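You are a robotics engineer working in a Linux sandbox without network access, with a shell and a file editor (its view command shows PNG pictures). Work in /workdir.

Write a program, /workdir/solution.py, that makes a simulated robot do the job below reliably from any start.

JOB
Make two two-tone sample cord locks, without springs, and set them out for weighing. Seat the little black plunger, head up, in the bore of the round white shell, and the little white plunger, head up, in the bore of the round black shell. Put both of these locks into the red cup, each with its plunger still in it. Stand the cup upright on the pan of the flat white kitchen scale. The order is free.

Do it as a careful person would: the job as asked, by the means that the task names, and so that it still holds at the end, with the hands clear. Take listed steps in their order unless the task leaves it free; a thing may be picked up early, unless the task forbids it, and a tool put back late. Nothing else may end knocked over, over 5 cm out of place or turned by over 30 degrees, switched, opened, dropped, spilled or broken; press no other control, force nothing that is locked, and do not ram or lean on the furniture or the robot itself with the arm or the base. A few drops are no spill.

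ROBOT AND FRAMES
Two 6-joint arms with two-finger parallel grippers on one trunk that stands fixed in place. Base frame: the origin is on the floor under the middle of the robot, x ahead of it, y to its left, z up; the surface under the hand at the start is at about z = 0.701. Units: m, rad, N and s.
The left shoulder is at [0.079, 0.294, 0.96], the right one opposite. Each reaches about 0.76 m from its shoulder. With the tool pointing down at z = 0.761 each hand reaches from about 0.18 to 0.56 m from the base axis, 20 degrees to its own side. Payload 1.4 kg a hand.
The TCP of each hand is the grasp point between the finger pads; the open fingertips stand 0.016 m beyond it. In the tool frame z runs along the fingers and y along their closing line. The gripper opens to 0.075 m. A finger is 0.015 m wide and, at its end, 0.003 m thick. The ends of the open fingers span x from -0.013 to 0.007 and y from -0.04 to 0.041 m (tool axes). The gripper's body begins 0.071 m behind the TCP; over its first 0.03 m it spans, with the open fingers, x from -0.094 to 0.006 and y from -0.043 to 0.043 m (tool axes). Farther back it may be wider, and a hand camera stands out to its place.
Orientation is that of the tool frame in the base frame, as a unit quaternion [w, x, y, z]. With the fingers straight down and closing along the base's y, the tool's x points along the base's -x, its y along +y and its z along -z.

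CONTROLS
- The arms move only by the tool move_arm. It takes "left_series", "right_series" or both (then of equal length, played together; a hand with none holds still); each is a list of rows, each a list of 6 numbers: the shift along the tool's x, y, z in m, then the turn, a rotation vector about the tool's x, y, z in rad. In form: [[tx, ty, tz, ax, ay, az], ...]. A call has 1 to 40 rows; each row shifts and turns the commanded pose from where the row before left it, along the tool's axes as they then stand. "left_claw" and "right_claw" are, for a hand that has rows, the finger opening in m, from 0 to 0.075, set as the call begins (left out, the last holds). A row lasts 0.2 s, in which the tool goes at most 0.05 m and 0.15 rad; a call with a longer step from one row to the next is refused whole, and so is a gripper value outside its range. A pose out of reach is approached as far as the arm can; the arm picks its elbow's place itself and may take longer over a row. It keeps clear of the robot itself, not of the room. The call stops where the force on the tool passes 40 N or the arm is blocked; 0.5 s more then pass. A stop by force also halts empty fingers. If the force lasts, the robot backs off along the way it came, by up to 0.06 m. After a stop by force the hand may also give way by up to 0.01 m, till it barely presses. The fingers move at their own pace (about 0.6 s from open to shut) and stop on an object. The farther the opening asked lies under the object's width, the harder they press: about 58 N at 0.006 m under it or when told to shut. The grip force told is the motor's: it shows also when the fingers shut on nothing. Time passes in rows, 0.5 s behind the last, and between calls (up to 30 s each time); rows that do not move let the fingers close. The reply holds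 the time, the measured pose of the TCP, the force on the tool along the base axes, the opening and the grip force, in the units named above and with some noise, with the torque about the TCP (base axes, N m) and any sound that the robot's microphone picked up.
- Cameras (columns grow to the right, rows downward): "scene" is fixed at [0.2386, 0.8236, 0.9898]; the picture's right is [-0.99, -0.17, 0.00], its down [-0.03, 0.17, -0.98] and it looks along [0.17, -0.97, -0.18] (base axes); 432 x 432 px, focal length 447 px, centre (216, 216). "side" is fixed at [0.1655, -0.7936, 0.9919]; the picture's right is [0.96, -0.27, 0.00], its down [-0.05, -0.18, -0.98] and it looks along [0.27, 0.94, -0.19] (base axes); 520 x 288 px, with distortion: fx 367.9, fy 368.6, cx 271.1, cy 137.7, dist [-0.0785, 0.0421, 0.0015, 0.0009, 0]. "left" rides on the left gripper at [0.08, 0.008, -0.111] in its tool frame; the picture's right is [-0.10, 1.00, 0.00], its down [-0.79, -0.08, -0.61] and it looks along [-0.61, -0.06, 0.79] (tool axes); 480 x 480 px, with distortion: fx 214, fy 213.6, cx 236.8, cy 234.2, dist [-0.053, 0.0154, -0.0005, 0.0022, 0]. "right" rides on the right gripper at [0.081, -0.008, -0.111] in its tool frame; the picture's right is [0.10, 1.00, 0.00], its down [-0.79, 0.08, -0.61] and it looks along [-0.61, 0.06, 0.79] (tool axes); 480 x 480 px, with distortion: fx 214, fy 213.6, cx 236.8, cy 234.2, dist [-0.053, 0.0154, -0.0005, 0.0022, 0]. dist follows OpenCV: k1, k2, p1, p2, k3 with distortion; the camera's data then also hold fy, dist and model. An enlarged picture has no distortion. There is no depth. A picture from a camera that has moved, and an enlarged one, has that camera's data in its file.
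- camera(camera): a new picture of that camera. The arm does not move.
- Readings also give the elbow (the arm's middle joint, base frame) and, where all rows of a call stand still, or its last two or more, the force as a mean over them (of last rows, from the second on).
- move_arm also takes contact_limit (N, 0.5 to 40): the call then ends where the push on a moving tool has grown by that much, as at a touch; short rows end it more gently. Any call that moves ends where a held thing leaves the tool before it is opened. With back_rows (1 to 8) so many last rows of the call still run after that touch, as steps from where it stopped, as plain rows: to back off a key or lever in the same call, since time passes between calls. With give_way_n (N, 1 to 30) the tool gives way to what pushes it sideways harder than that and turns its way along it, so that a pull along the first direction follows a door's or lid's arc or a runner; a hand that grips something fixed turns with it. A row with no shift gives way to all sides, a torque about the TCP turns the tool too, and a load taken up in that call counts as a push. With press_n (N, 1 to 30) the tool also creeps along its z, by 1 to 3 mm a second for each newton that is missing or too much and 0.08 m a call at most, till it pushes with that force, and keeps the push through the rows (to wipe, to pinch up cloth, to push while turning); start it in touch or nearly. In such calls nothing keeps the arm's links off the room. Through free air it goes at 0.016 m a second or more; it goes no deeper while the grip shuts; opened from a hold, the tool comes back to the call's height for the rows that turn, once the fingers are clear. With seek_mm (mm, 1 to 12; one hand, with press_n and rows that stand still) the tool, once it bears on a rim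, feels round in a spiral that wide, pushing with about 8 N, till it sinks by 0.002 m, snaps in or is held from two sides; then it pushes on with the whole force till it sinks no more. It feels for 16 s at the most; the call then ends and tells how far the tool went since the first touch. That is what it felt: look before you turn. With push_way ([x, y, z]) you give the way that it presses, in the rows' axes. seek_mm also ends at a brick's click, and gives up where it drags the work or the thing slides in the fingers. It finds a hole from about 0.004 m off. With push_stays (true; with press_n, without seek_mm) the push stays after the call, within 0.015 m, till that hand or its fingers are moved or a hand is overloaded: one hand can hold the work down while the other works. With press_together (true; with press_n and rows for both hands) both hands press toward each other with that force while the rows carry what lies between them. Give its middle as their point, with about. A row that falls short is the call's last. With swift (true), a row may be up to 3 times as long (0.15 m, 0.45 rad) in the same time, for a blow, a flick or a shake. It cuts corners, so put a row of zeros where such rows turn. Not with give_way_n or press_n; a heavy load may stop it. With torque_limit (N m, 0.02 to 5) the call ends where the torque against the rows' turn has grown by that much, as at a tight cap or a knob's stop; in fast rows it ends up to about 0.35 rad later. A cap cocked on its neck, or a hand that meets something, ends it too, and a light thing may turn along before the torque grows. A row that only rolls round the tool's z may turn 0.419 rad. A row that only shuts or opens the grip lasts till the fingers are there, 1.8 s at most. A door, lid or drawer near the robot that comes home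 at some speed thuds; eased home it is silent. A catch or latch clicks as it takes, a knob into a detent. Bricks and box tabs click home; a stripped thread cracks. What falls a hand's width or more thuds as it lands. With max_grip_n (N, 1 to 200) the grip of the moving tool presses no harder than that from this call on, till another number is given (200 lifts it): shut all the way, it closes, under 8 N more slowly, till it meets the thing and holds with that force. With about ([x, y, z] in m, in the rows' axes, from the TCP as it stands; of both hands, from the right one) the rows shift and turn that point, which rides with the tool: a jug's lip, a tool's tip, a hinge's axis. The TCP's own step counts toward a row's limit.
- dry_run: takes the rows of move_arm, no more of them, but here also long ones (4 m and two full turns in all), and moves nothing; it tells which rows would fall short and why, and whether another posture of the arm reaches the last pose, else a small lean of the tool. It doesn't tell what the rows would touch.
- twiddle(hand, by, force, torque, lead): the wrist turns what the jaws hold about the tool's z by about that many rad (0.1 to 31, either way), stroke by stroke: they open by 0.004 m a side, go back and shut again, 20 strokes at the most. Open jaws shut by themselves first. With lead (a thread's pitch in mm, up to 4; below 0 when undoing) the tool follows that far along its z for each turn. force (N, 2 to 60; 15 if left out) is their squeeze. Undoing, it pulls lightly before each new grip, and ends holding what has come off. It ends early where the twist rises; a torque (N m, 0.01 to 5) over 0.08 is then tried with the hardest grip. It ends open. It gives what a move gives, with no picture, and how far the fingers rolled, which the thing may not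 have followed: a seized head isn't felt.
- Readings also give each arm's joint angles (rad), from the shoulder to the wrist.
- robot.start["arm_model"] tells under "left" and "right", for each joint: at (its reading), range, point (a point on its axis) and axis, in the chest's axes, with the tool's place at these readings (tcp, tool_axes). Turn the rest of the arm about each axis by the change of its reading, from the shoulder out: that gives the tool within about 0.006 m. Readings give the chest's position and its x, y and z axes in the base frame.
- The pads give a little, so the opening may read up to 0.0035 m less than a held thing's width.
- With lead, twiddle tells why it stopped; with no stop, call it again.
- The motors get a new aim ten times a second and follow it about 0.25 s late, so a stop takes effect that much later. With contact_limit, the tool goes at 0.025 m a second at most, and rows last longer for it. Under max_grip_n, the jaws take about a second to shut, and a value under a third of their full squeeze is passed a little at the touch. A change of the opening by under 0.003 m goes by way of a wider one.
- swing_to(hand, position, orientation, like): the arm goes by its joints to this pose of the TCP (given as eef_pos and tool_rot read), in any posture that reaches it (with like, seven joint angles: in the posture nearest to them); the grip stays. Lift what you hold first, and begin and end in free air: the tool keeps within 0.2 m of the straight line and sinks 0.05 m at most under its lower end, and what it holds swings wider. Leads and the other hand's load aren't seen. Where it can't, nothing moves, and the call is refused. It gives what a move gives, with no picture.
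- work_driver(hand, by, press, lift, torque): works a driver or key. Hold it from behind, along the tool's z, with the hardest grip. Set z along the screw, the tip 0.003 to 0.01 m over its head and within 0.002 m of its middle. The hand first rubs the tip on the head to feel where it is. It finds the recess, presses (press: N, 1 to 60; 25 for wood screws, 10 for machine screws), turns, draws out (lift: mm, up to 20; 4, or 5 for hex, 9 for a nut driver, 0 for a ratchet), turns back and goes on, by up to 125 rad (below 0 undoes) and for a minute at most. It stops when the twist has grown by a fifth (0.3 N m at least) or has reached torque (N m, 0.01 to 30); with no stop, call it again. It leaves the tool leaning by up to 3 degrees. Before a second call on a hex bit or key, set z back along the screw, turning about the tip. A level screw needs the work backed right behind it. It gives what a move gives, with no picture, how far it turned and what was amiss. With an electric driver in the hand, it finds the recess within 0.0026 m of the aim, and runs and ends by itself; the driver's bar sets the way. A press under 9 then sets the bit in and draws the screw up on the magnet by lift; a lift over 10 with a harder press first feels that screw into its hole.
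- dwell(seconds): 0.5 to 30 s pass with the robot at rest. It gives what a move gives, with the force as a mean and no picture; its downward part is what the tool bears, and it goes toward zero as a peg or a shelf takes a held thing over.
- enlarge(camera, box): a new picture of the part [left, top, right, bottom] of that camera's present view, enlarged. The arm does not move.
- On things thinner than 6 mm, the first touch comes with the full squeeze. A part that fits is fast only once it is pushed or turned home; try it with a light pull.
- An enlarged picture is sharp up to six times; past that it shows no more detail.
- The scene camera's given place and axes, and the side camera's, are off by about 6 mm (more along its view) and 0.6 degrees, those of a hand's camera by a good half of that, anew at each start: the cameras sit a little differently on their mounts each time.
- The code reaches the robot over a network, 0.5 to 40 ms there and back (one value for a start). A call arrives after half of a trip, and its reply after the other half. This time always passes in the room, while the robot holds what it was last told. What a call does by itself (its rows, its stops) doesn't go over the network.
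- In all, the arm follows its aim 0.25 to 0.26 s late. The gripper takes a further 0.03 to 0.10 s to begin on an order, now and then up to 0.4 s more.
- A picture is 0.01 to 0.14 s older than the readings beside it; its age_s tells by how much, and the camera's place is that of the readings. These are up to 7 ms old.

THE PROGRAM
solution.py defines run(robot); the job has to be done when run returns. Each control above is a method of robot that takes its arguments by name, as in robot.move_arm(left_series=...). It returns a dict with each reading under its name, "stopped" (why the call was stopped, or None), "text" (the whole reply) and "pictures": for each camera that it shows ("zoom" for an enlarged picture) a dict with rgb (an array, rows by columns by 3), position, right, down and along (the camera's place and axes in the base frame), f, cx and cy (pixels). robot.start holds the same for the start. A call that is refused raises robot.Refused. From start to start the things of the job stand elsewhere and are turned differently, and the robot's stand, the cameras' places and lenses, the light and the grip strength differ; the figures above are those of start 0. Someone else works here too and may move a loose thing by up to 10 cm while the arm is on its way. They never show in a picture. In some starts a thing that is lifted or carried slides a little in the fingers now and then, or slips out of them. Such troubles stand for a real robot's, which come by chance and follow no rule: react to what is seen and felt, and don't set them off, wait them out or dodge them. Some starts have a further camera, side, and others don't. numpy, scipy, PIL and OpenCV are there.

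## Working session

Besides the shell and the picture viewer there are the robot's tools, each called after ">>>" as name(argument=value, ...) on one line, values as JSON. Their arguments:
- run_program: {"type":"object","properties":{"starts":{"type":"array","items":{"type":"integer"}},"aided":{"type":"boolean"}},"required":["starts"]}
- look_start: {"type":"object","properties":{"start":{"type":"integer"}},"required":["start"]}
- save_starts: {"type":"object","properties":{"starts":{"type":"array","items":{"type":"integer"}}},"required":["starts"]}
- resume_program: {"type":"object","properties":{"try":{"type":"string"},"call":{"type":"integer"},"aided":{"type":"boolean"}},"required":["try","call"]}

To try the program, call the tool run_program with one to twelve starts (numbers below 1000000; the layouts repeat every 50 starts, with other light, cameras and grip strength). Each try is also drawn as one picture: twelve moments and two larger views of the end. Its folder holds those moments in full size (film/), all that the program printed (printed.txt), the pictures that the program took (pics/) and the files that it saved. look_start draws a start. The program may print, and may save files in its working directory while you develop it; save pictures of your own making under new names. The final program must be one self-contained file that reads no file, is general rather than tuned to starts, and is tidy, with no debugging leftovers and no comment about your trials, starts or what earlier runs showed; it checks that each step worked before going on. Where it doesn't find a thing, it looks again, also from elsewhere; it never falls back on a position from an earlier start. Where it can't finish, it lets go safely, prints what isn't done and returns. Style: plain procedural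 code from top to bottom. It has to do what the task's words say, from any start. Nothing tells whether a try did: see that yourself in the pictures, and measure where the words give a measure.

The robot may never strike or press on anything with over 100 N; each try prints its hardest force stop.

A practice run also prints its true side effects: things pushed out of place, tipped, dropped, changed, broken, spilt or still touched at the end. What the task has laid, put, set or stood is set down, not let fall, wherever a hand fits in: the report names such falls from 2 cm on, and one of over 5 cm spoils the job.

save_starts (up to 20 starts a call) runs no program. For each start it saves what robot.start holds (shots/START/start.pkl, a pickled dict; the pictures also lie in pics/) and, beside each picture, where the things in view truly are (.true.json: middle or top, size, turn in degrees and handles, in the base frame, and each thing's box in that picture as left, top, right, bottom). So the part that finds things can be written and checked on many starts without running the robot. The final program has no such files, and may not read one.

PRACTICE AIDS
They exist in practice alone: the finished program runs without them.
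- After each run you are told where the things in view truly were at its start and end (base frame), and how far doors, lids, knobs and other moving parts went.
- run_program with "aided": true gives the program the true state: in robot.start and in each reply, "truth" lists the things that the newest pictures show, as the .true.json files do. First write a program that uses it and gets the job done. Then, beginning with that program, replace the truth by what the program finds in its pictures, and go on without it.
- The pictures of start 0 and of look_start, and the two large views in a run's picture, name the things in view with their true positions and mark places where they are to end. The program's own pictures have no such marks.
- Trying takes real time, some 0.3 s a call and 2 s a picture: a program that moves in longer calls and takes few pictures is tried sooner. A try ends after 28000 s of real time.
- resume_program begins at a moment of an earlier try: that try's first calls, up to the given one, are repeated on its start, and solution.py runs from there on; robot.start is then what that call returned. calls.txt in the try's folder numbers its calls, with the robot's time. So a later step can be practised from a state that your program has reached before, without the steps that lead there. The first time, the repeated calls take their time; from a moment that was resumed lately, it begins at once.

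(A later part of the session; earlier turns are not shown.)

```bash
cd /workdir/dev/src; cat 30_fit.py 40_look.py 55_measure.py
```

```text
# ---------------------------------------------------------------- fitting parts in enlarged pictures
# Places and directions in this section are in the camera's own frame.

BALL = 0.0095  # a shell is a ball of this radius,
BALL_BELOW, BALL_ABOVE = 0.0082, 0.0076  # cut off so far below and above its middle,
BORE = 0.0054  # with a bore of this radius
HOLE, HOLE_AT = 0.0033, 0.0011  # its cord hole's radius, and its height over the middle
PEG, PEG_HEIGHT = 0.00477, 0.0152  # a plunger's radius and height,
HEAD, SKIRT_AT, HEAD_AT = 0.00495, 0.0026, 0.0141  # its head's radius, and the heights of its two widest edges
FACE, DIMPLE = 0.0043, 0.0025  # the radii of its top face and of the dimple in it


def camera_axes(picture):
    axes = np.column_stack([picture["right"], picture["down"], picture["along"]])
    u, _, vt = np.linalg.svd(axes)
    return u @ vt


def pixels(picture, points):
    return points[..., :2] / points[..., 2:] * picture["f"] + [picture["cx"], picture["cy"]]


def ray(picture, pixel):
    return np.array([(pixel[0] - picture["cx"]) / picture["f"], (pixel[1] - picture["cy"]) / picture["f"], 1.0])


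def edge_channels(picture):
    """Brightness and warmth of colour, scaled so that their edges count alike."""
    if "channels" not in picture:
        red, green, blue = np.moveaxis(picture["rgb"].astype(np.float32), -1, 0)
        grey = 0.3 * red + 0.5 * green + 0.2 * blue
        warmth = 3.0 * (0.5 * (red + green) - blue * np.median((red + green + 1) / (2 * blue + 1)))
        picture["channels"] = np.dstack([cv2.GaussianBlur(grey, (0, 0), 0.8), cv2.GaussianBlur(warmth, (0, 0), 1.3)])
    return picture["channels"]


def ring(middle, axis, radius, angles, toward):
    """Points and tangents of a circle; angle 0 lies on the side of the direction toward."""
    first = unit(toward - axis * (toward @ axis))
    second = np.cross(axis, first)
    cos, sin = np.cos(angles)[:, None], np.sin(angles)[:, None]
    return middle + radius * (cos * first + sin * second), cos * second - sin * first


def shell_outline(middle, axis, bore=False):
    """The curves that a shell shows: its limb and, if asked, the edge of its bore."""
    view, distance = unit(middle), np.linalg.norm(middle)
    limb_middle = middle - view * BALL ** 2 / distance
    limb_radius = BALL * np.sqrt(1 - (BALL / distance) ** 2)
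    circle = np.linspace(0, 2 * np.pi, 150, endpoint=False)
    curves = [ring(limb_middle, view, limb_radius, circle, np.array([0.0, 1.0, 0.0]))]
    if bore:
        curves.append(ring(middle + BALL_ABOVE * axis, axis, BORE, circle[::2], -view))
    return curves


def plunger_outline(middle, axis, face=False):
    """The curves that a plunger shows: the near edge of its skirt, its sides, the far edge of its head and, if asked, its face."""
    foot = middle - PEG_HEIGHT / 2 * axis
    skirt_way = foot if foot @ axis > 0 else -foot
    limit = np.arccos(min(0.9, 1.3 * PEG / np.linalg.norm(np.cross(foot, axis))))
    curves = [ring(foot + SKIRT_AT * axis, axis, PEG, np.linspace(-limit, limit, 40), skirt_way),
              ring(foot + HEAD_AT * axis, axis, HEAD, np.linspace(limit, 2 * np.pi - limit, 44), skirt_way)]
    if face and foot @ axis < 0:
        circle = np.linspace(0, 2 * np.pi, 60, endpoint=False)
        curves += [ring(foot + PEG_HEIGHT * axis, axis, radius, angles, foot) for radius, angles in ((FACE, circle), (DIMPLE, circle[::2]))]
    heights = np.linspace(SKIRT_AT, HEAD_AT - 0.002, 12)[:, None]
    for flank in ring(foot, axis, PEG, np.array([-limit, limit]), -foot)[0]:
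        curves.append((flank + heights * axis, np.tile(axis, (len(heights), 1))))
    return curves


def leaned(axis, angles):
    """An axis turned by two small angles."""
    first = unit(np.cross(axis, [1.0, 0.0, 0.0]))
    return unit(axis + angles[0] * first + angles[1] * np.cross(axis, first))


def outline_in_picture(picture, curves):
    points, tangents = (np.vstack(part) for part in zip(*curves))
    at = pixels(picture, points)
    along = pixels(picture, points + 1e-4 * tangents) - at
    along /= np.linalg.norm(along, axis=1, keepdims=True) + 1e-12
    return at, along[:, ::-1] * [1, -1]


def edge_offsets(channels, at, normals, reach):
    """How far along each normal the nearest clear edge lies, and how strong it is."""
    steps = np.arange(-reach - 1, reach + 1.01, 0.5)
    profile = 0
    for slide in (-2.0, -1.0, 0.0, 1.0, 2.0):
        spots = (at + slide * normals[:, ::-1] * [1, -1])[:, None] + steps[:, None] * normals[:, None]
        spots = spots.astype(np.float32)
        profile = profile + cv2.remap(channels, spots[..., 0], spots[..., 1], cv2.INTER_CUBIC, borderMode=cv2.BORDER_REPLICATE) / 5
    slope = np.linalg.norm(profile[:, 2:] - profile[:, :-2], axis=2)
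    slope *= ((profile[:, 1:-1, 0] + 5) / (profile[..., 0].mean(axis=1, keepdims=True) + 5)) ** 2.5  # dark things look shrunk
    steps = steps[1:-1]
    peaks = (slope[:, 1:-1] >= slope[:, :-2]) & (slope[:, 1:-1] > slope[:, 2:])
    score = peaks * np.sqrt(slope[:, 1:-1]) * np.exp(-0.5 * (steps[1:-1] / (0.8 * reach)) ** 2)
    best, rows = score.argmax(axis=1) + 1, np.arange(len(at))
    before, top, after = slope[rows, best - 1], slope[rows, best], slope[rows, best + 1]
    offsets = steps[best] + 0.25 * np.clip((after - before) / np.maximum(2 * top - before - after, 1e-6), -1, 1)
    return offsets, np.where(score.max(axis=1) > 0, top, 0.0)


def in_sight(picture, at):
    """Which of these pixels lie in the picture and aren't hidden."""
    across, down = np.clip(np.round(at).astype(int), 0, 479).T
    return np.all((at > 3) & (at < 476), axis=1) & picture["open"][down, across]


def fit_outline(picture, outline, start, spread, reaches=(6, 4, 3, 2, 2)):
    """Moves an outline's parameters onto the edges. Returns them and how well it fits, from 0 to 1."""
    values, spread = np.array(start, float), np.array(spread, float)
    for reach in reaches:
        at, normals = outline_in_picture(picture, outline(values))
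        offsets, strength = edge_offsets(edge_channels(picture), at, normals, reach)
        seen = in_sight(picture, at)
        trust = seen * np.clip((strength - 1.0) / 4.0, 0, 1)
        slopes = np.column_stack([((outline_in_picture(picture, outline(values + step))[0] - at) * normals).sum(axis=1) / step.sum()
                                  for step in np.diag(spread * 1e-3)])
        change = np.zeros(len(values))
        for width in np.geomspace(reach, 0.25 * reach, 6):
            miss = offsets - slopes @ change
            weight = trust / (1 + (miss / width) ** 2) ** 2
            normal = slopes.T @ (weight[:, None] * slopes) + np.diag(0.5 / spread ** 2)
            change = np.linalg.solve(normal, slopes.T @ (weight * offsets) + 0.5 * (start - values) / spread ** 2)
        values = values + change
    share = (trust * (np.abs(miss) < 0.8)).sum() / max(seen.sum(), 0.3 * len(seen))
    return values, (share + agreement(picture, outline(values))) / 2


def edge_field(dx, dy, seen, clear, blur):
    """Edges as doubled directions; those that are stronger than clear count little more for it."""
    scale = seen / ((dx ** 2 + dy ** 2).sum(axis=2) + clear ** 2)
    return [cv2.GaussianBlur(np.float32(part.sum(axis=2) * scale), (0, 0), blur) for part in (dx ** 2 - dy ** 2, 2 * dx * dy)]


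def doubled(normals):
    return normals[..., 0] ** 2 - normals[..., 1] ** 2, 2 * normals[..., 0] * normals[..., 1]


def picture_field(picture):
    if "field" not in picture:
        dy, dx = np.gradient(cv2.GaussianBlur(edge_channels(picture), (0, 0), 1.2), axis=(0, 1))
        picture["field"] = np.dstack(edge_field(dx, dy, picture["open"], 2.0, 1.3))
    return picture["field"]


def agreement(picture, curves):
    """How well the picture's edges run along an outline, from 0 to 1."""
    at, normals = outline_in_picture(picture, curves)
    seen = in_sight(picture, at)
    across, down = np.round(at[seen]).astype(int).T
    return (picture_field(picture)[down, across] * np.column_stack(doubled(normals[seen]))).sum() / max(seen.sum(), 0.3 * len(seen))


def best_shifts(picture, curves, reach, count):
    """The shifts in the picture, up to reach, at which an outline lies best on edges."""
    at, normals = outline_in_picture(picture, curves)
    field = picture_field(picture)
    total = np.zeros((2 * reach + 1, 2 * reach + 1), np.float32)
    for (u, v), (nx, ny) in list(zip(np.round(at).astype(int), normals))[::2]:
        left, top = max(u - reach, 0), max(v - reach, 0)
        patch = field[top:max(v + reach + 1, 0), left:max(u + reach + 1, 0)] @ np.float32([nx * nx - ny * ny, 2 * nx * ny])
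        total[top - v + reach:, left - u + reach:][:patch.shape[0], :patch.shape[1]] += patch
    shifts = []
    for _ in range(count):
        v, u = np.unravel_index(total.argmax(), total.shape)
        shifts.append(np.array([u - reach, v - reach], float))
        total[max(v - 6, 0):v + 7, max(u - 6, 0):u + 7] = -np.inf
    return shifts


def find_outline(picture, shape, guess, reach, sizes=(1.0, 0.955, 1.045, 0.91, 1.09)):
    """Finds a shape, a function of its place, within reach (m) of a guess. Returns the place and the share that fits."""
    best = (guess, 0.0)
    spread = [0.01, 0.01, 0.01 if len(sizes) > 1 else 0.0001]
    for size in sizes:
        place = guess * size
        for shift in best_shifts(picture, shape(place), int(reach * picture["f"] / place[2]), 2):
            start = ray(picture, pixels(picture, place) + shift) * place[2]
            best = max(best, fit_outline(picture, shape, start, spread), key=lambda found: found[1])
        if best[1] > 0.75:
            break
    return best


# ---------------------------------------------------------------- looking with a hand's camera

FINGER = np.array([[0.006, 0.0, TIP], [0.006, 0.003, TIP], [-0.006, 0.0, TIP], [-0.006, 0.003, TIP],
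                   [0.007, 0.0, -0.01], [0.007, 0.007, -0.01], [-0.027, 0.0, -0.01], [-0.027, 0.007, -0.01],
                   [0.007, 0.0, -0.044], [0.007, 0.02, -0.044], [-0.07, 0.0, -0.044], [-0.07, 0.02, -0.044]])


def mount_camera(arm, picture):
    """Notes the lens of the hand's camera and how it sits on the tool."""
    place, axes = pose(arm)
    arm["lens"] = picture
    arm["eye"] = axes.T @ (picture["position"] - place)
    arm["eye_axes"] = axes.T @ camera_axes(picture)


def camera_pose(arm, q=None):
    place, axes, _ = forward(arm, arm["q"] if q is None else q)
    return place + axes @ arm["eye"], axes @ arm["eye_axes"]


def tool_to_camera(arm, points):
    return (points - arm["eye"]) @ arm["eye_axes"]


def lens_matrix(picture):
    return np.array([[picture["f"], 0, picture["cx"]], [0, picture.get("fy", picture["f"]), picture["cy"]], [0, 0, 1]])


def lens_pixels(picture, points):
    """Where points in the camera's frame show in a whole picture."""
    flat = np.asarray(points, float).reshape(-1, 1, 3)
    return cv2.projectPoints(flat, np.zeros(3), np.zeros(3), lens_matrix(picture), picture.get("dist"))[0][:, 0]


def enlarged(job, arm, box):
    picture = order(job, "enlarge", camera=arm["hand"], box=box)["pictures"]["zoom"]
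    picture["q"], (picture["eye"], picture["axes"]) = arm["q"], camera_pose(arm)
    picture["open"] = ~finger_cover(arm, picture)
    return picture


def close_up(job, arm, point, size=80):
    """An enlarged picture round a point in the camera's frame."""
    left, top = np.clip(np.round(lens_pixels(arm["lens"], point)[0] - size / 2), 0, 480 - size)
    return enlarged(job, arm, [int(left), int(top), int(left) + size, int(top) + size])


def wide_view(job, arm):
    picture = hide_held(arm, enlarged(job, arm, [0, 0, 480, 480]))
    picture["open"][295:] = False  # the gripper's body
    picture["open"] = ndimage.binary_erosion(picture["open"], iterations=3 if arm["measured"] else 9)
    return picture


def in_camera(picture, place):
    return (place - picture["eye"]) @ picture["axes"]


def in_room(picture, point):
    return picture["eye"] + picture["axes"] @ point


def hull_mask(picture, at, margin=4):
    mask = np.zeros(picture["rgb"].shape[:2], np.uint8)
    cv2.fillConvexPoly(mask, cv2.convexHull(np.round(at).astype(np.int32)), 1)
    return cv2.dilate(mask, np.ones((2 * margin + 1,) * 2, np.uint8)) > 0


def hide_held(arm, picture):
    """Marks what lies behind a held part as hidden."""
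    if arm["held"] and arm["held"]["name"] in PARTS:
        shape = plunger_outline if arm["held"]["name"][0] == "plunger" else shell_outline
        curves = shape(tool_to_camera(arm, arm["held"]["middle"]), arm["held"]["axis"] @ arm["eye_axes"])
        picture["open"] &= ~hull_mask(picture, outline_in_picture(picture, curves)[0])
    return picture


def finger_cover(arm, picture):
    """The pixels that lie behind the fingers."""
    corners = FINGER + [0, arm["opening"] / 2, 0]
    return np.any([hull_mask(picture, pixels(picture, tool_to_camera(arm, corners * [1, side, 1]))) for side in (-1, 1)], axis=0)


def find_fingertips(arm, picture):
    """How far the fingertips' front corners are from where they should be, in the camera's frame, or None."""
    expected = tool_to_camera(arm, np.array([[0.006, side * (arm["opening"] / 2 + 0.0016), TIP] for side in (-1, 1)]))
    across = unit(np.diff(pixels(picture, expected), axis=0)[0])
    down = np.array([-across[1], across[0]])
    grey = cv2.GaussianBlur(picture["rgb"].astype(np.float32).mean(axis=2), (0, 0), 0.8)
    rays = []
    for corner in pixels(picture, expected):
        rows, columns = np.mgrid[:grey.shape[0], :grey.shape[1]]
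        along = (columns - corner[0]) * down[0] + (rows - corner[1]) * down[1]
        aside = (columns - corner[0]) * across[0] + (rows - corner[1]) * across[1]
        window = (np.abs(aside) < 85) & (along > -90) & (along < 130)
        dark, bright = np.percentile(grey[window], [5, 70])
        labels, count = ndimage.label(window & (grey < (dark + bright) / 2))
        if count == 0 or bright < 1.8 * dark:
            return None
        finger = labels == 1 + np.argmax(ndimage.sum(along > 110, labels, np.arange(1, count + 1)))
        end = np.sort(along[finger])[min(25, finger.sum() - 1)]
        stub = finger & (along > end + 4) & (along < end + 14)
        if abs(end) > 80 or not 180 < stub.sum() < 420:
            return None
        rays.append(ray(picture, corner + end * down + aside[stub].mean() * across))
    scale = np.linalg.norm(expected[1] - expected[0]) / np.linalg.norm(rays[1] - rays[0])
    middle = (rays[0] + rays[1]) / 2 * scale
    return middle - expected.mean(axis=0)




# ---------------------------------------------------------------- measuring things from near by

def samples(picture, at):
    """Brightness at those of these pixels that are in sight."""
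    at = at[in_sight(picture, at)]
    return ndimage.map_coordinates(edge_channels(picture)[..., 0], at.T[::-1], order=1) if len(at) else np.zeros(1)


def tone_of(picture, part):
    """Whether a part is black or white, against the ground round it."""
    middle, axis = in_camera(picture, part["place"]), part["up"] @ picture["axes"]
    ground = np.median(samples(picture, pixels(picture, ring(middle, unit(middle), 0.016, np.arange(0, 6.28, 0.1), axis)[0])))
    radius, reach = (0.8 * BALL, 2.2) if part["kind"] == "shell" else (0.003, np.pi)
    own = np.percentile(samples(picture, pixels(picture, ring(middle, unit(middle), radius, np.linspace(-reach, reach, 40), -axis)[0])), 65)
    part["ratio"] = own / ground  # DBG
    return "black" if own < 0.5 * ground else "white"


def measure_shell(picture, guess, reach, bare):
    """A shell near a guess: its middle and, of a bare one, its axis."""
    axis = UP @ picture["axes"]
    middle, share = find_outline(picture, lambda place: shell_outline(place, axis), in_camera(picture, guess), reach)
    if share < 0.55:
        trace("no shell %.2f" % share, picture, shell_outline(middle, axis))
        return None
    if bare:
        outline = lambda v: shell_outline(v[:3], leaned(axis, v[3:]), True)
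        values, share = fit_outline(picture, outline, np.r_[middle, 0, 0], [0.01] * 3 + [0.07] * 2)
        middle, axis = values[:3], leaned(axis, values[3:])
    trace("shell %.2f" % share, picture, shell_outline(middle, axis, bare))
    return {"kind": "shell", "place": in_room(picture, middle), "up": picture["axes"] @ axis, "share": share}


def measure_plunger(picture, guess, reach):
    """An upright plunger near a guess: its middle and its axis."""
    axis = UP @ picture["axes"]
    middle, _ = find_outline(picture, lambda place: plunger_outline(place, axis, True), in_camera(picture, guess), reach, (1.0, 0.94, 1.06))
    outline = lambda v: plunger_outline(v[:3], leaned(axis, v[3:]), True)
    fits = [fit_outline(picture, outline, np.r_[middle * size, 0, 0], [0.01] * 3 + [0.07] * 2, (3, 2, 2, 2)) for size in (1.0, 0.96, 1.04)]
    values, share = max(fits, key=lambda fit: fit[1])
    trace("plunger %.2f" % share, picture, outline(values))
    if share < 0.5:
        return None
    return {"kind": "plunger", "place": in_room(picture, values[:3]), "up": picture["axes"] @ leaned(axis, values[3:]), "share": share}


CLEAR = 0.002  # by how much edge the heading of a cord hole has to beat the next best


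def hole_lines(kind):
    """The lines round one end of a part's cord hole, which runs along x, and how far each may face away and still show."""
    if kind == "shell":
        y, z = HOLE * np.cos(np.linspace(0, 2 * np.pi, 48)), HOLE_AT + HOLE * np.sin(np.linspace(0, 2 * np.pi, 48))
        return [(np.column_stack([np.sqrt(BALL ** 2 - y ** 2 - z ** 2), y, z]), 0.15)]
    arch, jamb = np.linspace(0, np.pi, 24), np.linspace(-0.0026, 0.0018, 10, endpoint=False)
    y, z = 0.0031 * np.r_[np.ones(10), np.cos(arch), -np.ones(10)], np.r_[jamb, 0.0018 + 0.0038 * np.sin(arch), jamb[::-1]]
    barb = np.array([[0.0044, 0.0015, -0.0044], [0.0059, 0.0015, -0.0044], [0.0059, -0.0015, -0.0044], [0.0044, -0.0015, -0.0044]])
    return [(np.column_stack([np.sqrt(PEG ** 2 - y ** 2), y, z]), 0.0), (np.linspace(barb[:-1], barb[1:], 8, axis=1).reshape(-1, 3), 0.3)]


def edge_support(picture, line, shown):
    """Along how many pixels of a line's shown points an edge runs, less a share of those where none does."""
    at = pixels(picture, line)
    steps = np.gradient(at, axis=0)
    seen = shown & in_sight(picture, at)
    across, down = np.round(at[seen]).astype(int).T
    lengths = np.linalg.norm(steps[seen], axis=1)
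    normals = steps[seen][:, ::-1] * [1, -1] / lengths[:, None]
    return ((picture_field(picture)[down, across] * np.column_stack(doubled(normals))).sum(axis=1) - 0.37) @ lengths


def measure_hole(picture, kind, middle, axis):
    """How clearly a part's cord hole shows, and its heading."""
    limb, yaws, scores = shell_outline(middle, axis)[0][0], np.radians(np.arange(0, 360, 3)), []
    for yaw in yaws:
        across = unit(np.cross(axis, heading(yaw) @ picture["axes"]))
        frame, score = np.array([np.cross(across, axis), across, axis]), 0.0
        for line, slack in hole_lines(kind):
            outward = line * [1, 1, kind == "shell"]
            score += edge_support(picture, middle + line @ frame, outward @ frame @ unit(middle) < slack * np.linalg.norm(outward, axis=1))
        if kind == "shell":  # the hole cuts a piece out of the limb
            x, y, z = frame @ (limb - middle).T
            score -= edge_support(picture, limb, (x > 0) & (np.hypot(y, z - HOLE_AT) < HOLE))
        scores.append(score * middle[2] / picture["f"])
    scores = np.reshape(scores, (2, -1)).sum(axis=0)
    yaw = yaws[scores.argmax()]
    return scores.max() - scores[np.abs(half_wrap(yaws[:len(scores)] - yaw)) > 0.3].max(), yaw


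def colourless(picture, middle):
    """Whether the thing at this place is black, grey or white."""
    at = pixels(picture, ring(middle, unit(middle), 0.003, np.arange(0, 6.28, 0.2), UP)[0])
    across, down = np.clip(np.round(at).astype(int), 0, 479).T
    _, warmth, redness = np.median(shades(np.log(picture["rgb"][down, across] + 8.0)), axis=1)
    return abs(warmth) < 0.27 and abs(redness) < 0.2


def look_at(job, arm, place):
    eye, axes = camera_pose(arm)
    return hide_held(arm, close_up(job, arm, (place - eye) @ axes))


def examine(job, arm, place):
    """Takes a close look at a blob, and tells which part it is."""
    picture = look_at(job, arm, place)
    part = measure_shell(picture, place, 0.007, False) or measure_plunger(picture, place, 0.005)
    if part is None or abs(part["place"][2] - place[2]) > 0.025 or not colourless(picture, in_camera(picture, part["place"])):
        return None
    near = np.linalg.norm(part["place"] - picture["eye"]) < 0.28
    return part | {"tone": tone_of(picture, part), "near": arm["hand"] if near else None, "clearness": 0.0, "hole": 0.0}


def look_again(job, arm, part, reach=0.006):
    """Measures a part anew where it was just seen, and the heading of its cord hole where that shows."""
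    picture = look_at(job, arm, part["place"])
    if part["kind"] == "shell":
        found = measure_shell(picture, part["place"], reach, job["stages"][part["tone"]] == "apart")
    else:
        found = measure_plunger(picture, part["place"], reach)
    if found is None:
        return False
    clearness, hole = measure_hole(picture, part["kind"], in_camera(picture, found["place"]), found["up"] @ picture["axes"])
    log(job, "    hole", part["kind"], round(1000 * clearness, 1), round(57.3 * hole), "rel", round(57.3 * half_wrap(hole - stance(arm)[3])))
    if clearness > min(CLEAR, part["clearness"]):
        found.update(clearness=clearness, hole=hole)
    part.update(found)
    return True


def measure_held(job, arm):
    """Measures anew where a held part sits between the fingers and, of a plunger, how it leans."""
    held = arm["held"]
    picture = close_up(job, arm, tool_to_camera(arm, held["middle"]))
    shape = plunger_outline if held["name"][0] == "plunger" else shell_outline
    axis = lambda lean: turn([0, lean, 0]) @ held["axis"]
    outline = lambda v: shape(tool_to_camera(arm, v[:3]), axis(v[3]) @ arm["eye_axes"])
    guess, fits = tool_to_camera(arm, held["middle"]), []
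    for shift in [np.zeros(2)] + best_shifts(picture, outline(np.r_[held["middle"], 0.0]), 40, 3):
        start = arm["eye"] + arm["eye_axes"] @ ray(picture, pixels(picture, guess) + shift) * guess[2]
        fits.append(fit_outline(picture, outline, np.r_[start, 0.0], [0.001, 0.001, 0.001, 0.07], (5, 4, 3, 2, 2)))
    values, share = max(fits, key=lambda fit: fit[1] - 20 * np.linalg.norm(fit[0][:3] - held["middle"]))
    trace("held %.2f" % share, picture, outline(values))
    log(job, "  held", held["middle"] * 1000, values * [1000, 1000, 1000, 57], share)
    if share < 0.55:
        return False
    held.update(middle=values[:3], axis=axis(values[3]) if abs(values[3]) > 0.09 else held["axis"])
    return True


def measure_cup(job, arm, guess):
    """The middle of the cup's rim and its axis, or None."""
    eye, axes = camera_pose(arm)
    middle, axis = (guess - eye) @ axes, UP @ axes
    size = int(np.clip(3.2 * CUP * arm["lens"]["f"] * np.linalg.norm(middle) / middle[2] ** 2, 80, 400))
    picture = hide_held(arm, close_up(job, arm, middle, size))
    rim = lambda place, axis: [ring(place, axis, CUP, np.linspace(0, 2 * np.pi, 200, endpoint=False), -place)]
    middle, _ = find_outline(picture, lambda place: rim(place, axis), middle, 0.012, (1.0, 0.96, 1.04, 0.92, 1.08))
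    outline = lambda v: rim(v[:3], leaned(axis, v[3:]))
    values, share = fit_outline(picture, outline, np.r_[middle, 0, 0], [0.01] * 3 + [0.05] * 2, (14, 10, 6, 4, 3, 2))
    trace("cup %.2f" % share, picture, outline(values))
    return {"place": in_room(picture, values[:3]), "up": axes @ leaned(axis, values[3:]), "share": share} if share > 0.58 else None


def locks_in_cup(picture, middle):
    """The locks that show round a point over the cup's floor, by their shells' tones, and their places from that point.

    An upright lock shows by its head against its shell, one on its side by its shell against the floor."""
    spots = 0.0005 * np.mgrid[-56:57, -56:57, :1].reshape(3, -1).T
    spots = spots[np.linalg.norm(spots, axis=1) < 0.028]
    green = np.log(cv2.GaussianBlur(picture["rgb"][..., 1].astype(np.float32), (0, 0), 1.5) + 5)
    ways = np.array([heading(angle) for angle in np.arange(16) * np.pi / 8])
    at = lambda radius: pixels(picture, in_camera(picture, middle + spots[:, None] + radius * ways))
    head, shell, floor = (ndimage.map_coordinates(green, at(radius).T[::-1], order=1, mode="nearest") for radius in (0.0036, 0.0066, 0.0108))
    locks = {}
    for tone, contrast, least in (("black", head - shell, 0.5), ("white", shell - head, 0.2), ("black", floor - shell, 0.45), ("white", shell - floor, 0.2)):
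        score = np.percentile(contrast, 25, axis=0)
        for other in locks.values():
            score[np.linalg.norm(spots - other, axis=1) < 0.0135] = 0
        log(JOB[0], "  in cup", tone, float(score.max()), spots[score.argmax()] * 1000)
        if score.max() > least:
            locks.setdefault(tone, spots[score.argmax()])
    return locks
```

```bash
cd /workdir/dev/src; cat 70_parts.py
```

```text
# ---------------------------------------------------------------- handling the small parts

STANDS = {"plunger": PEG_HEIGHT / 2, "shell": BALL_BELOW}  # a part's middle over the ground
GRIP_AT = {"plunger": -0.0005, "shell": -0.002}  # the fingertips over its middle
WIDTH = {"plunger": 2 * PEG, "shell": 2 * BALL}
GENTLE_GRIP, GRIP = 5, 15  # N; a part that still stands on the mat is gripped gently
STEEP_TILTS = (0.0, 0.1, -0.1, 0.2, -0.2, 0.3)  # with the fingers near plumb, the soft arm pushes straight down
TILTS = STEEP_TILTS + (-0.3, 0.5, -0.55, 0.7)


def grip_point(kind, place):
    return np.r_[place[:2], TABLE + STANDS[kind] + GRIP_AT[kind]]


def part_stance(job, arm, name, tilt, extra=lambda yaw: 0.0):
    held = [arm["held"]["name"]] if arm["held"] else []
    return best_stance(arm, grip_point(name[0], job["parts"][name]["place"]), tilt, obstacles(job, name, *held), extra)


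def easiest(job, cost_of, plumbness, tilts=TILTS):
    """The arm and the tilt for which something costs least, as (cost, arm, tilt). Plumbness is the price of tilting."""
    best = (np.inf, job["arms"][0], 0.0)
    for tilt in tilts:
        for arm in job["arms"]:
            price = plumbness * tilt ** 2 + 0.2 * arm["parked"]
            if price < best[0]:
                best = cheapest([best, (price + cost_of(arm, tilt), arm, tilt)])
    return best


def held_place(arm):
    place, axes = pose(arm)
    return place + axes @ arm["held"]["middle"]


def carrying(arm, target, goal, up=UP):
    """The stance, turned like a target as nearly as may be, in which the held thing stands upright with its middle at a goal."""
    axes = tool_axes(*target[3:])
    axes = turn(np.cross(axes @ arm["held"]["axis"], up)) @ axes
    return stance_of(goal - axes @ arm["held"]["middle"], axes)


def still_held(job, arm):
    """Whether the hand still holds its part; if not, the part is taken to lie under it."""
    if arm["held"] is None:
        return False
    name = arm["held"]["name"]
    job["parts"][name]["place"] = np.r_[held_place(arm)[:2], TABLE + STANDS[name[0]]]
    if arm["opening"] < 0.6 * WIDTH[name[0]]:
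        log(job, "LOST", name, arm["opening"], held_place(arm))
        truth(job, arm)
        job["parts"][name]["near"] = None
        arm["held"] = None
    return arm["held"] is not None


def lift(job, arm, height, **options):
    return go(job, arm, shifted(stance(arm), height * UP), stride=0.015, **options)


def look_round(job, arm, picture):
    """Notes anew what a near picture shows of the things that are in the hand's way."""
    note_obstacles(job, picture, near=True)
    if job["cup"] is not None and np.linalg.norm((job["cup"]["place"] - picture["eye"])[:2]) < 0.3:
        note_cup(job, arm, picture)


def measure_hand(job, arm):
    """Corrects the camera's place on the tool by where it sees the open fingertips against the bare mat."""
    for aside in (0.0, 0.1, -0.1, 0.2):
        spot = free_spot(job, [arm], 0.03, arm["points"][0] * [0, 0.3, 0] + [0.36, aside, 0])
        _, target = best_stance(arm, spot + 0.05 * UP, 0.0, obstacles(job))
        travel(job, arm, shifted(target, -0.03 * heading(target[3])))
        shifts = []
        for opening in (0.022, 0.033, OPENING):
            open_fingers(job, arm, opening)
            shifts.append(find_fingertips(arm, close_up(job, arm, tool_to_camera(arm, np.array([0.003, 0.0, TIP])))))
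        log(job, "HAND", arm["hand"], spot, [shift if shift is None else (1000 * shift).round(1) for shift in shifts])
        if all(shift is not None for shift in shifts) and np.ptp(shifts, axis=0).max() < 0.0035:
            arm.update(eye=arm["eye"] - arm["eye_axes"] @ np.mean(shifts, axis=0), measured=True)
            return True
    return False


def ready(job, arm):
    """Makes way for an arm, and measures its hand before its first use."""
    take_turn(job, arm)
    return arm["measured"] or measure_hand(job, arm)


def come_over(job, arm, name, tilt, extra=lambda yaw: 0.0):
    """Brings the hand over a part and finds the part from there. Returns the stance for working at it, or None."""
    skip = [arm["held"]["name"]] if arm["held"] else []
    rise = HOVER if job["parts"][name]["near"] == arm["hand"] else HIGH
    for _ in range(6):
        if not ready(job, arm):
            break
        before = job["parts"][name]["place"]
        cost, target = part_stance(job, arm, name, tilt, extra)
        log(job, "over", arm["hand"], name, rise, cost, target)
        if cost == np.inf or not travel(job, arm, hovering(target, rise), *skip):
            arm["failed"].append(target)
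            break
        if skip and not still_held(job, arm):
            break
        found = look_again(job, arm, job["parts"][name], 0.012)
        if rise == HIGH or not found:
            picture = wide_view(job, arm)
            found = found or note_parts(job, arm, picture, [name], before)
            look_round(job, arm, picture)
        if not found and rise == HIGH:
            doubt(job, name)
            if not (arm["held"] and known(job, name)):
                break
        job["parts"][name]["near"] = arm["hand"] if found else None
        shift = (job["parts"][name]["place"] - before) * [1, 1, 0]
        if np.linalg.norm(shift) > 0.02: log(job, "MOVED", name, shift * 1000)
        if found and rise == HOVER and np.linalg.norm(shift) < 0.02 and extra(target[3]) < np.inf:
            return shifted(target, shift)
        rise = HOVER if found else HIGH
    return None


def steer(job, arm, part, target, height, slack):
    """Steers the open fingertips by sight to a height over a part's middle."""
    for step in range(9):
        goal = part["place"] + height * UP
        miss = (goal - stance(arm)[:3]) @ tool_axes(target[3])
        log(job, "  miss", miss * 1000, part["up"] * 57, part["share"])
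        if np.all(np.abs(miss) < np.array(slack) * (1 + 0.12 * step)):
            return True
        far = np.linalg.norm(miss) > 0.02
        if not (go(job, arm, np.r_[goal + 0.008 * far * UP, target[3:]], stride=0.015) and look_again(job, arm, part, 0.008)):
            break
    return False


def grip(job, arm, part, target):
    """Closes in on a part by sight and shuts the fingers on it; on anything else they open again."""
    height, width = GRIP_AT[part["kind"]], WIDTH[part["kind"]]
    if not steer(job, arm, part, target, height, (0.0025, 0.0015, 0.002)):
        return False
    open_fingers(job, arm, width + 0.008)
    if look_again(job, arm, part) and steer(job, arm, part, target, height, (0.0018, 0.0013, 0.0012)):
        shut_fingers(job, arm, GENTLE_GRIP)
        log(job, "  grip", arm["opening"] * 1000)
        if -0.0035 < arm["opening"] - width < 0.0015:
            return True
    open_fingers(job, arm, OPENING)
    return False


def pick_up(job, arm, name, tilt, extra=lambda yaw: 0.0):
    """Picks a part up, and measures how it sits in the fingers."""
    target = come_over(job, arm, name, tilt, extra)
    if target is None:
        return False
    part = job["parts"][name]
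    if not grip(job, arm, part, target):
        arm["failed"].append(target)
        lift(job, arm, HOVER)
        return False
    place, axes = pose(arm)
    arm["held"] = {"name": name, "middle": (part["place"] - place) @ axes * [1, 0, 1], "axis": unit(UP @ axes * [1, 0, 1]),
                   "hole": part["hole"] - stance(arm)[3]}
    part["clearness"] = 0.0
    lift(job, arm, 0.02)
    if pose(arm)[0][2] - place[2] < 0.008:
        log(job, "STUCK", name)
        open_fingers(job, arm, OPENING)
        lift(job, arm, HOVER)
        return False
    shut_fingers(job, arm, GRIP)
    truth(job, arm, "lifted")
    return still_held(job, arm) and measure_held(job, arm)


def touch_down(job, arm):
    """Lowers the held thing step by step until it sinks no more, and takes the push off it."""
    for _ in range(8):
        before = stance(arm)
        go(job, arm, shifted(before, -0.007 * UP), stride=0.003, free=False)
        log(job, "  sank", 1000 * (before[2] - stance(arm)[2]), held_place(arm) * 1000)
        if before[2] - stance(arm)[2] < 0.0025:
            break
    let_off(job, arm)


def set_down(job, arm, spot):
    """Stands the held part on the mat."""
    name = arm["held"]["name"]
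    tilt = np.arctan2(-arm["held"]["axis"][0], -arm["held"]["axis"][2])
    _, target = best_stance(arm, grip_point(name[0], spot), tilt, obstacles(job, name))
    target = carrying(arm, target, spot + STANDS[name[0]] * UP)
    log(job, "set down", name, target)
    travel(job, arm, shifted(target, 0.025 * UP), name)
    if still_held(job, arm):
        lift(job, arm, -0.01)
        touch_down(job, arm)
        truth(job, arm, "down")
        job["parts"][name]["near"] = arm["hand"]
        still_held(job, arm)
    open_fingers(job, arm, OPENING)
    lift(job, arm, HOVER)
    truth(job, arm, "set")


def free_hands(job):
    """Stands what a hand still holds on a free spot."""
    for arm in job["arms"]:
        if still_held(job, arm):
            set_down(job, arm, free_spot(job, [arm], BALL, held_place(arm), arm["held"]["name"]))


def shift_part(job, name, takers):
    """Stands a part where these arms reach it with ease."""
    def cost_of(arm, tilt):
        return part_stance(job, arm, name, tilt)[0] + best_stance(arm, grip_point(name[0], spots[arm["hand"]]), tilt, obstacles(job, name))[0]

    spots = {arm["hand"]: free_spot(job, takers + [arm], BALL, job["parts"][name]["place"], name) for arm in job["arms"]}
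    cost, arm, tilt = easiest(job, cost_of, 2)
    log(job, "SHIFT", name, spots[arm["hand"]], cost, arm["hand"], tilt)
    job["patience"] += 2
    if cost < np.inf and pick_up(job, arm, name, tilt):
        set_down(job, arm, spots[arm["hand"]])


def follow_shell(job, arm, shell, reach):
    """Measures the place of a shell that the held plunger partly hides."""
    picture = look_at(job, arm, shell["place"])
    axis = UP @ picture["axes"]
    middle, share = find_outline(picture, lambda place: shell_outline(place, axis, True), in_camera(picture, shell["place"]), reach, (1.0,))
    trace("follow %.2f" % share, picture, shell_outline(middle, axis, True))
    if share > 0.5:
        shell["place"] = in_room(picture, middle)
    return share > 0.5


def twist_left(arm, shell, yaw):
    """How far the hand has to turn from a yaw for the held plunger's barbs to line up with a shell's cord hole."""
    return half_wrap(shell["hole"] - arm["held"]["hole"] - yaw)


def enter_bore(job, arm, shell, target):
    """Steers the held plunger over a shell's bore and lowers it in, a few millimetres between one look and the next."""
    over = lambda gap: shell["place"] + (BALL_ABOVE + gap + PEG_HEIGHT / 2) * UP
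    at = lambda gap: carrying(arm, target + [0, 0, 0, twist_left(arm, shell, target[3]), 0, 0], over(gap))
    miss = lambda: (held_place(arm) - over(0.0)) @ tool_axes(target[3])
    go(job, arm, at(0.014), stride=0.015)
    if not (still_held(job, arm) and measure_held(job, arm) and look_again(job, arm, shell)) or abs(twist_left(arm, shell, target[3])) > 0.4:
        return False
    for step in range(8):
        go(job, arm, *[at(0.011)] * (step > 0), at(0.002), stride=0.005)
        if not (still_held(job, arm) and follow_shell(job, arm, shell, 0.006)):
            return False
        log(job, "  bore miss", miss() * 1000)
        if np.linalg.norm(miss()[:2]) < 0.0011 + 0.0001 * step:
            break
    else:
        return False
    log(job, "  OVER", step, (miss() * 1000).round(1), rel(job, arm, target[3]))
    depth, wiggle = miss()[2], 0.0
    for _ in range(6):
        start, end = stance(arm), shifted(stance(arm), over(-min(max(depth, -0.001) + 0.0045, 0.007)) - held_place(arm))
        asides = [wiggle * heading(target[3] + step * np.pi / 2) for step in range(5)] + [np.zeros(3)]
        go(job, arm, *[shifted(start + (end - start) * (step + 1) / 6, aside) for step, aside in enumerate(asides)], free=False)
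        seen = still_held(job, arm) and follow_shell(job, arm, shell, 0.006)
        log(job, "  IN", seen, arm["held"] and (miss() * 1000).round(1), rel(job, arm, target[3]))
        if not seen or np.linalg.norm(miss()[:2]) > 0.0035 or miss()[2] > 0.0052:
            break
        depth, wiggle = miss()[2], 0.0012 * (miss()[2] - depth < 0.0015)
    let_off(job, arm)
    return seen and miss()[2] > 0.003 + max(0.0, 2 * np.linalg.norm(miss()[:2]) - 0.003)


def find_hole(job, arm, name, tilt):
    """Looks at a part from one side after another until its cord hole shows clearly."""
    yaws = []
    for _ in range(3):
        target = come_over(job, arm, name, tilt, lambda yaw: sum(6 * max(0, 1 - abs(half_wrap(yaw - other)) / 0.8) for other in yaws))
        if target is None or job["parts"][name]["clearness"] >= CLEAR:
            return
        yaws.append(target[3])
    job["parts"][name]["clearness"] = CLEAR


def entering_cost(job, arm, tone, tilt, yaw):
    """The cost of the stance in which a plunger, if gripped at a yaw, enters its shell with the cord holes in line."""
    names = ("shell", tone), ("plunger", OTHER[tone])
    shell, plunger = (job["parts"][name] for name in names)
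    point = grip_point("shell", shell["place"])
    aside = half_wrap(yaw + shell["hole"] - plunger["hole"] - bearing(arm, point))
    targets = [np.r_[point, bearing(arm, point) + way, tilt, 0.0] for way in (aside, aside - np.sign(aside) * np.pi) if abs(way) < 1.9]
    return best_of(arm, targets, obstacles(job, *names))[0] + 0.4 * np.sin(yaw - plunger["hole"]) ** 2


def enter_plunger(job, tone):
    """Puts the plunger of the other tone into the bore of the shell of this one, turned so that its barbs can latch."""
    shell, plunger = ("shell", tone), ("plunger", OTHER[tone])
    unclear = [name for name in (shell, plunger) if job["parts"][name]["clearness"] < CLEAR]

    def cost_of(arm, tilt):
        if unclear:
            return sum(part_stance(job, arm, name, tilt)[0] for name in (shell, plunger))
        return part_stance(job, arm, plunger, tilt, lambda yaw: entering_cost(job, arm, tone, tilt, yaw))[0]

    alone, picker, _ = easiest(job, lambda arm, tilt: part_stance(job, arm, plunger, tilt)[0], 12)
    cost, arm, tilt = easiest(job, cost_of, 12)
    log(job, "SEAT", tone, unclear, alone, cost, arm["hand"], tilt)
    if alone > job["patience"] + 1:
        return shift_part(job, plunger, job["arms"])
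    if cost > alone + job["patience"]:
        return shift_part(job, shell, [picker])
    for name in unclear:
        find_hole(job, arm, name, tilt)
    if unclear or not pick_up(job, arm, plunger, tilt, lambda yaw: entering_cost(job, arm, tone, tilt, yaw)):
        return
    twist = lambda yaw: abs(twist_left(arm, job["parts"][shell], yaw))
    for _ in range(4):
        target = come_over(job, arm, shell, tilt, lambda yaw: (twist(yaw) / 0.15) ** 2 if twist(yaw) < 0.25 else np.inf)
        if target is None:
            return
        if enter_bore(job, arm, job["parts"][shell], target):
            open_fingers(job, arm, OPENING)
            lift(job, arm, 0.02)
            log(job, "  LET GO", rel(job, arm, target[3]))
            del job["parts"][plunger]
            job["stages"][tone] = "entered"
            return
        lift(job, arm, 0.025)
        if not still_held(job, arm):
            return
    arm["failed"].append(target)


def push_home(job, tone):
    """Pushes a plunger down in its shell with the shut fingertips until it snaps in."""
    name = ("shell", tone)
    cost, arm, tilt = easiest(job, lambda arm, tilt: part_stance(job, arm, name, tilt)[0], 12, STEEP_TILTS)
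    log(job, "PUSH", name, cost, arm["hand"], tilt)
    if cost > job["patience"] + 2:
        return shift_part(job, name, job["arms"])
    target = come_over(job, arm, name, tilt)
    if target is None:
        return
    lock = job["parts"][name]
    at = lambda height: np.r_[lock["place"] + height * UP, target[3:]]
    aside = lambda: np.linalg.norm((stance(arm)[:3] - lock["place"])[:2])
    stand_still(job, arm, 4, **{arm["hand"] + "_claw": 0.003})
    pushed = False
    for _ in range(3):
        if job["snapped"] or pushed or not steer(job, arm, lock, target, 0.023, (0.0015, 0.0012, 0.003)):
            break
        go(job, arm, at(0.011), stride=0.002, free=False)
        for force in (5, 10, 15):
            if job["snapped"] or not look_again(job, arm, lock) or aside() > 0.003:
                break
            bear_down(job, arm, UP, force)
            pushed = force == 15
            log(job, "  pushed", force, (1000 * (stance(arm)[:3] - lock["place"]) @ tool_axes(target[3])).round(1), rel(job, arm, target[3]))
        log(job, "  ended", (1000 * (stance(arm)[:3] - lock["place"]) @ tool_axes(target[3])).round(1))
        let_off(job, arm)
        lift(job, arm, 0.015)
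        if not look_again(job, arm, lock, 0.012):
            break
    log(job, "  SNAPPED", job["snapped"], rel(job, arm, target[3]))
    travel(job, arm, hovering(target))
    if not job["snapped"] and note_parts(job, arm, wide_view(job, arm), [("plunger", OTHER[tone])], lock["place"]):
        job["stages"][tone] = "apart"
    elif not job["snapped"]:
        arm["failed"].append(target)
        job["pushes"] += pushed
```

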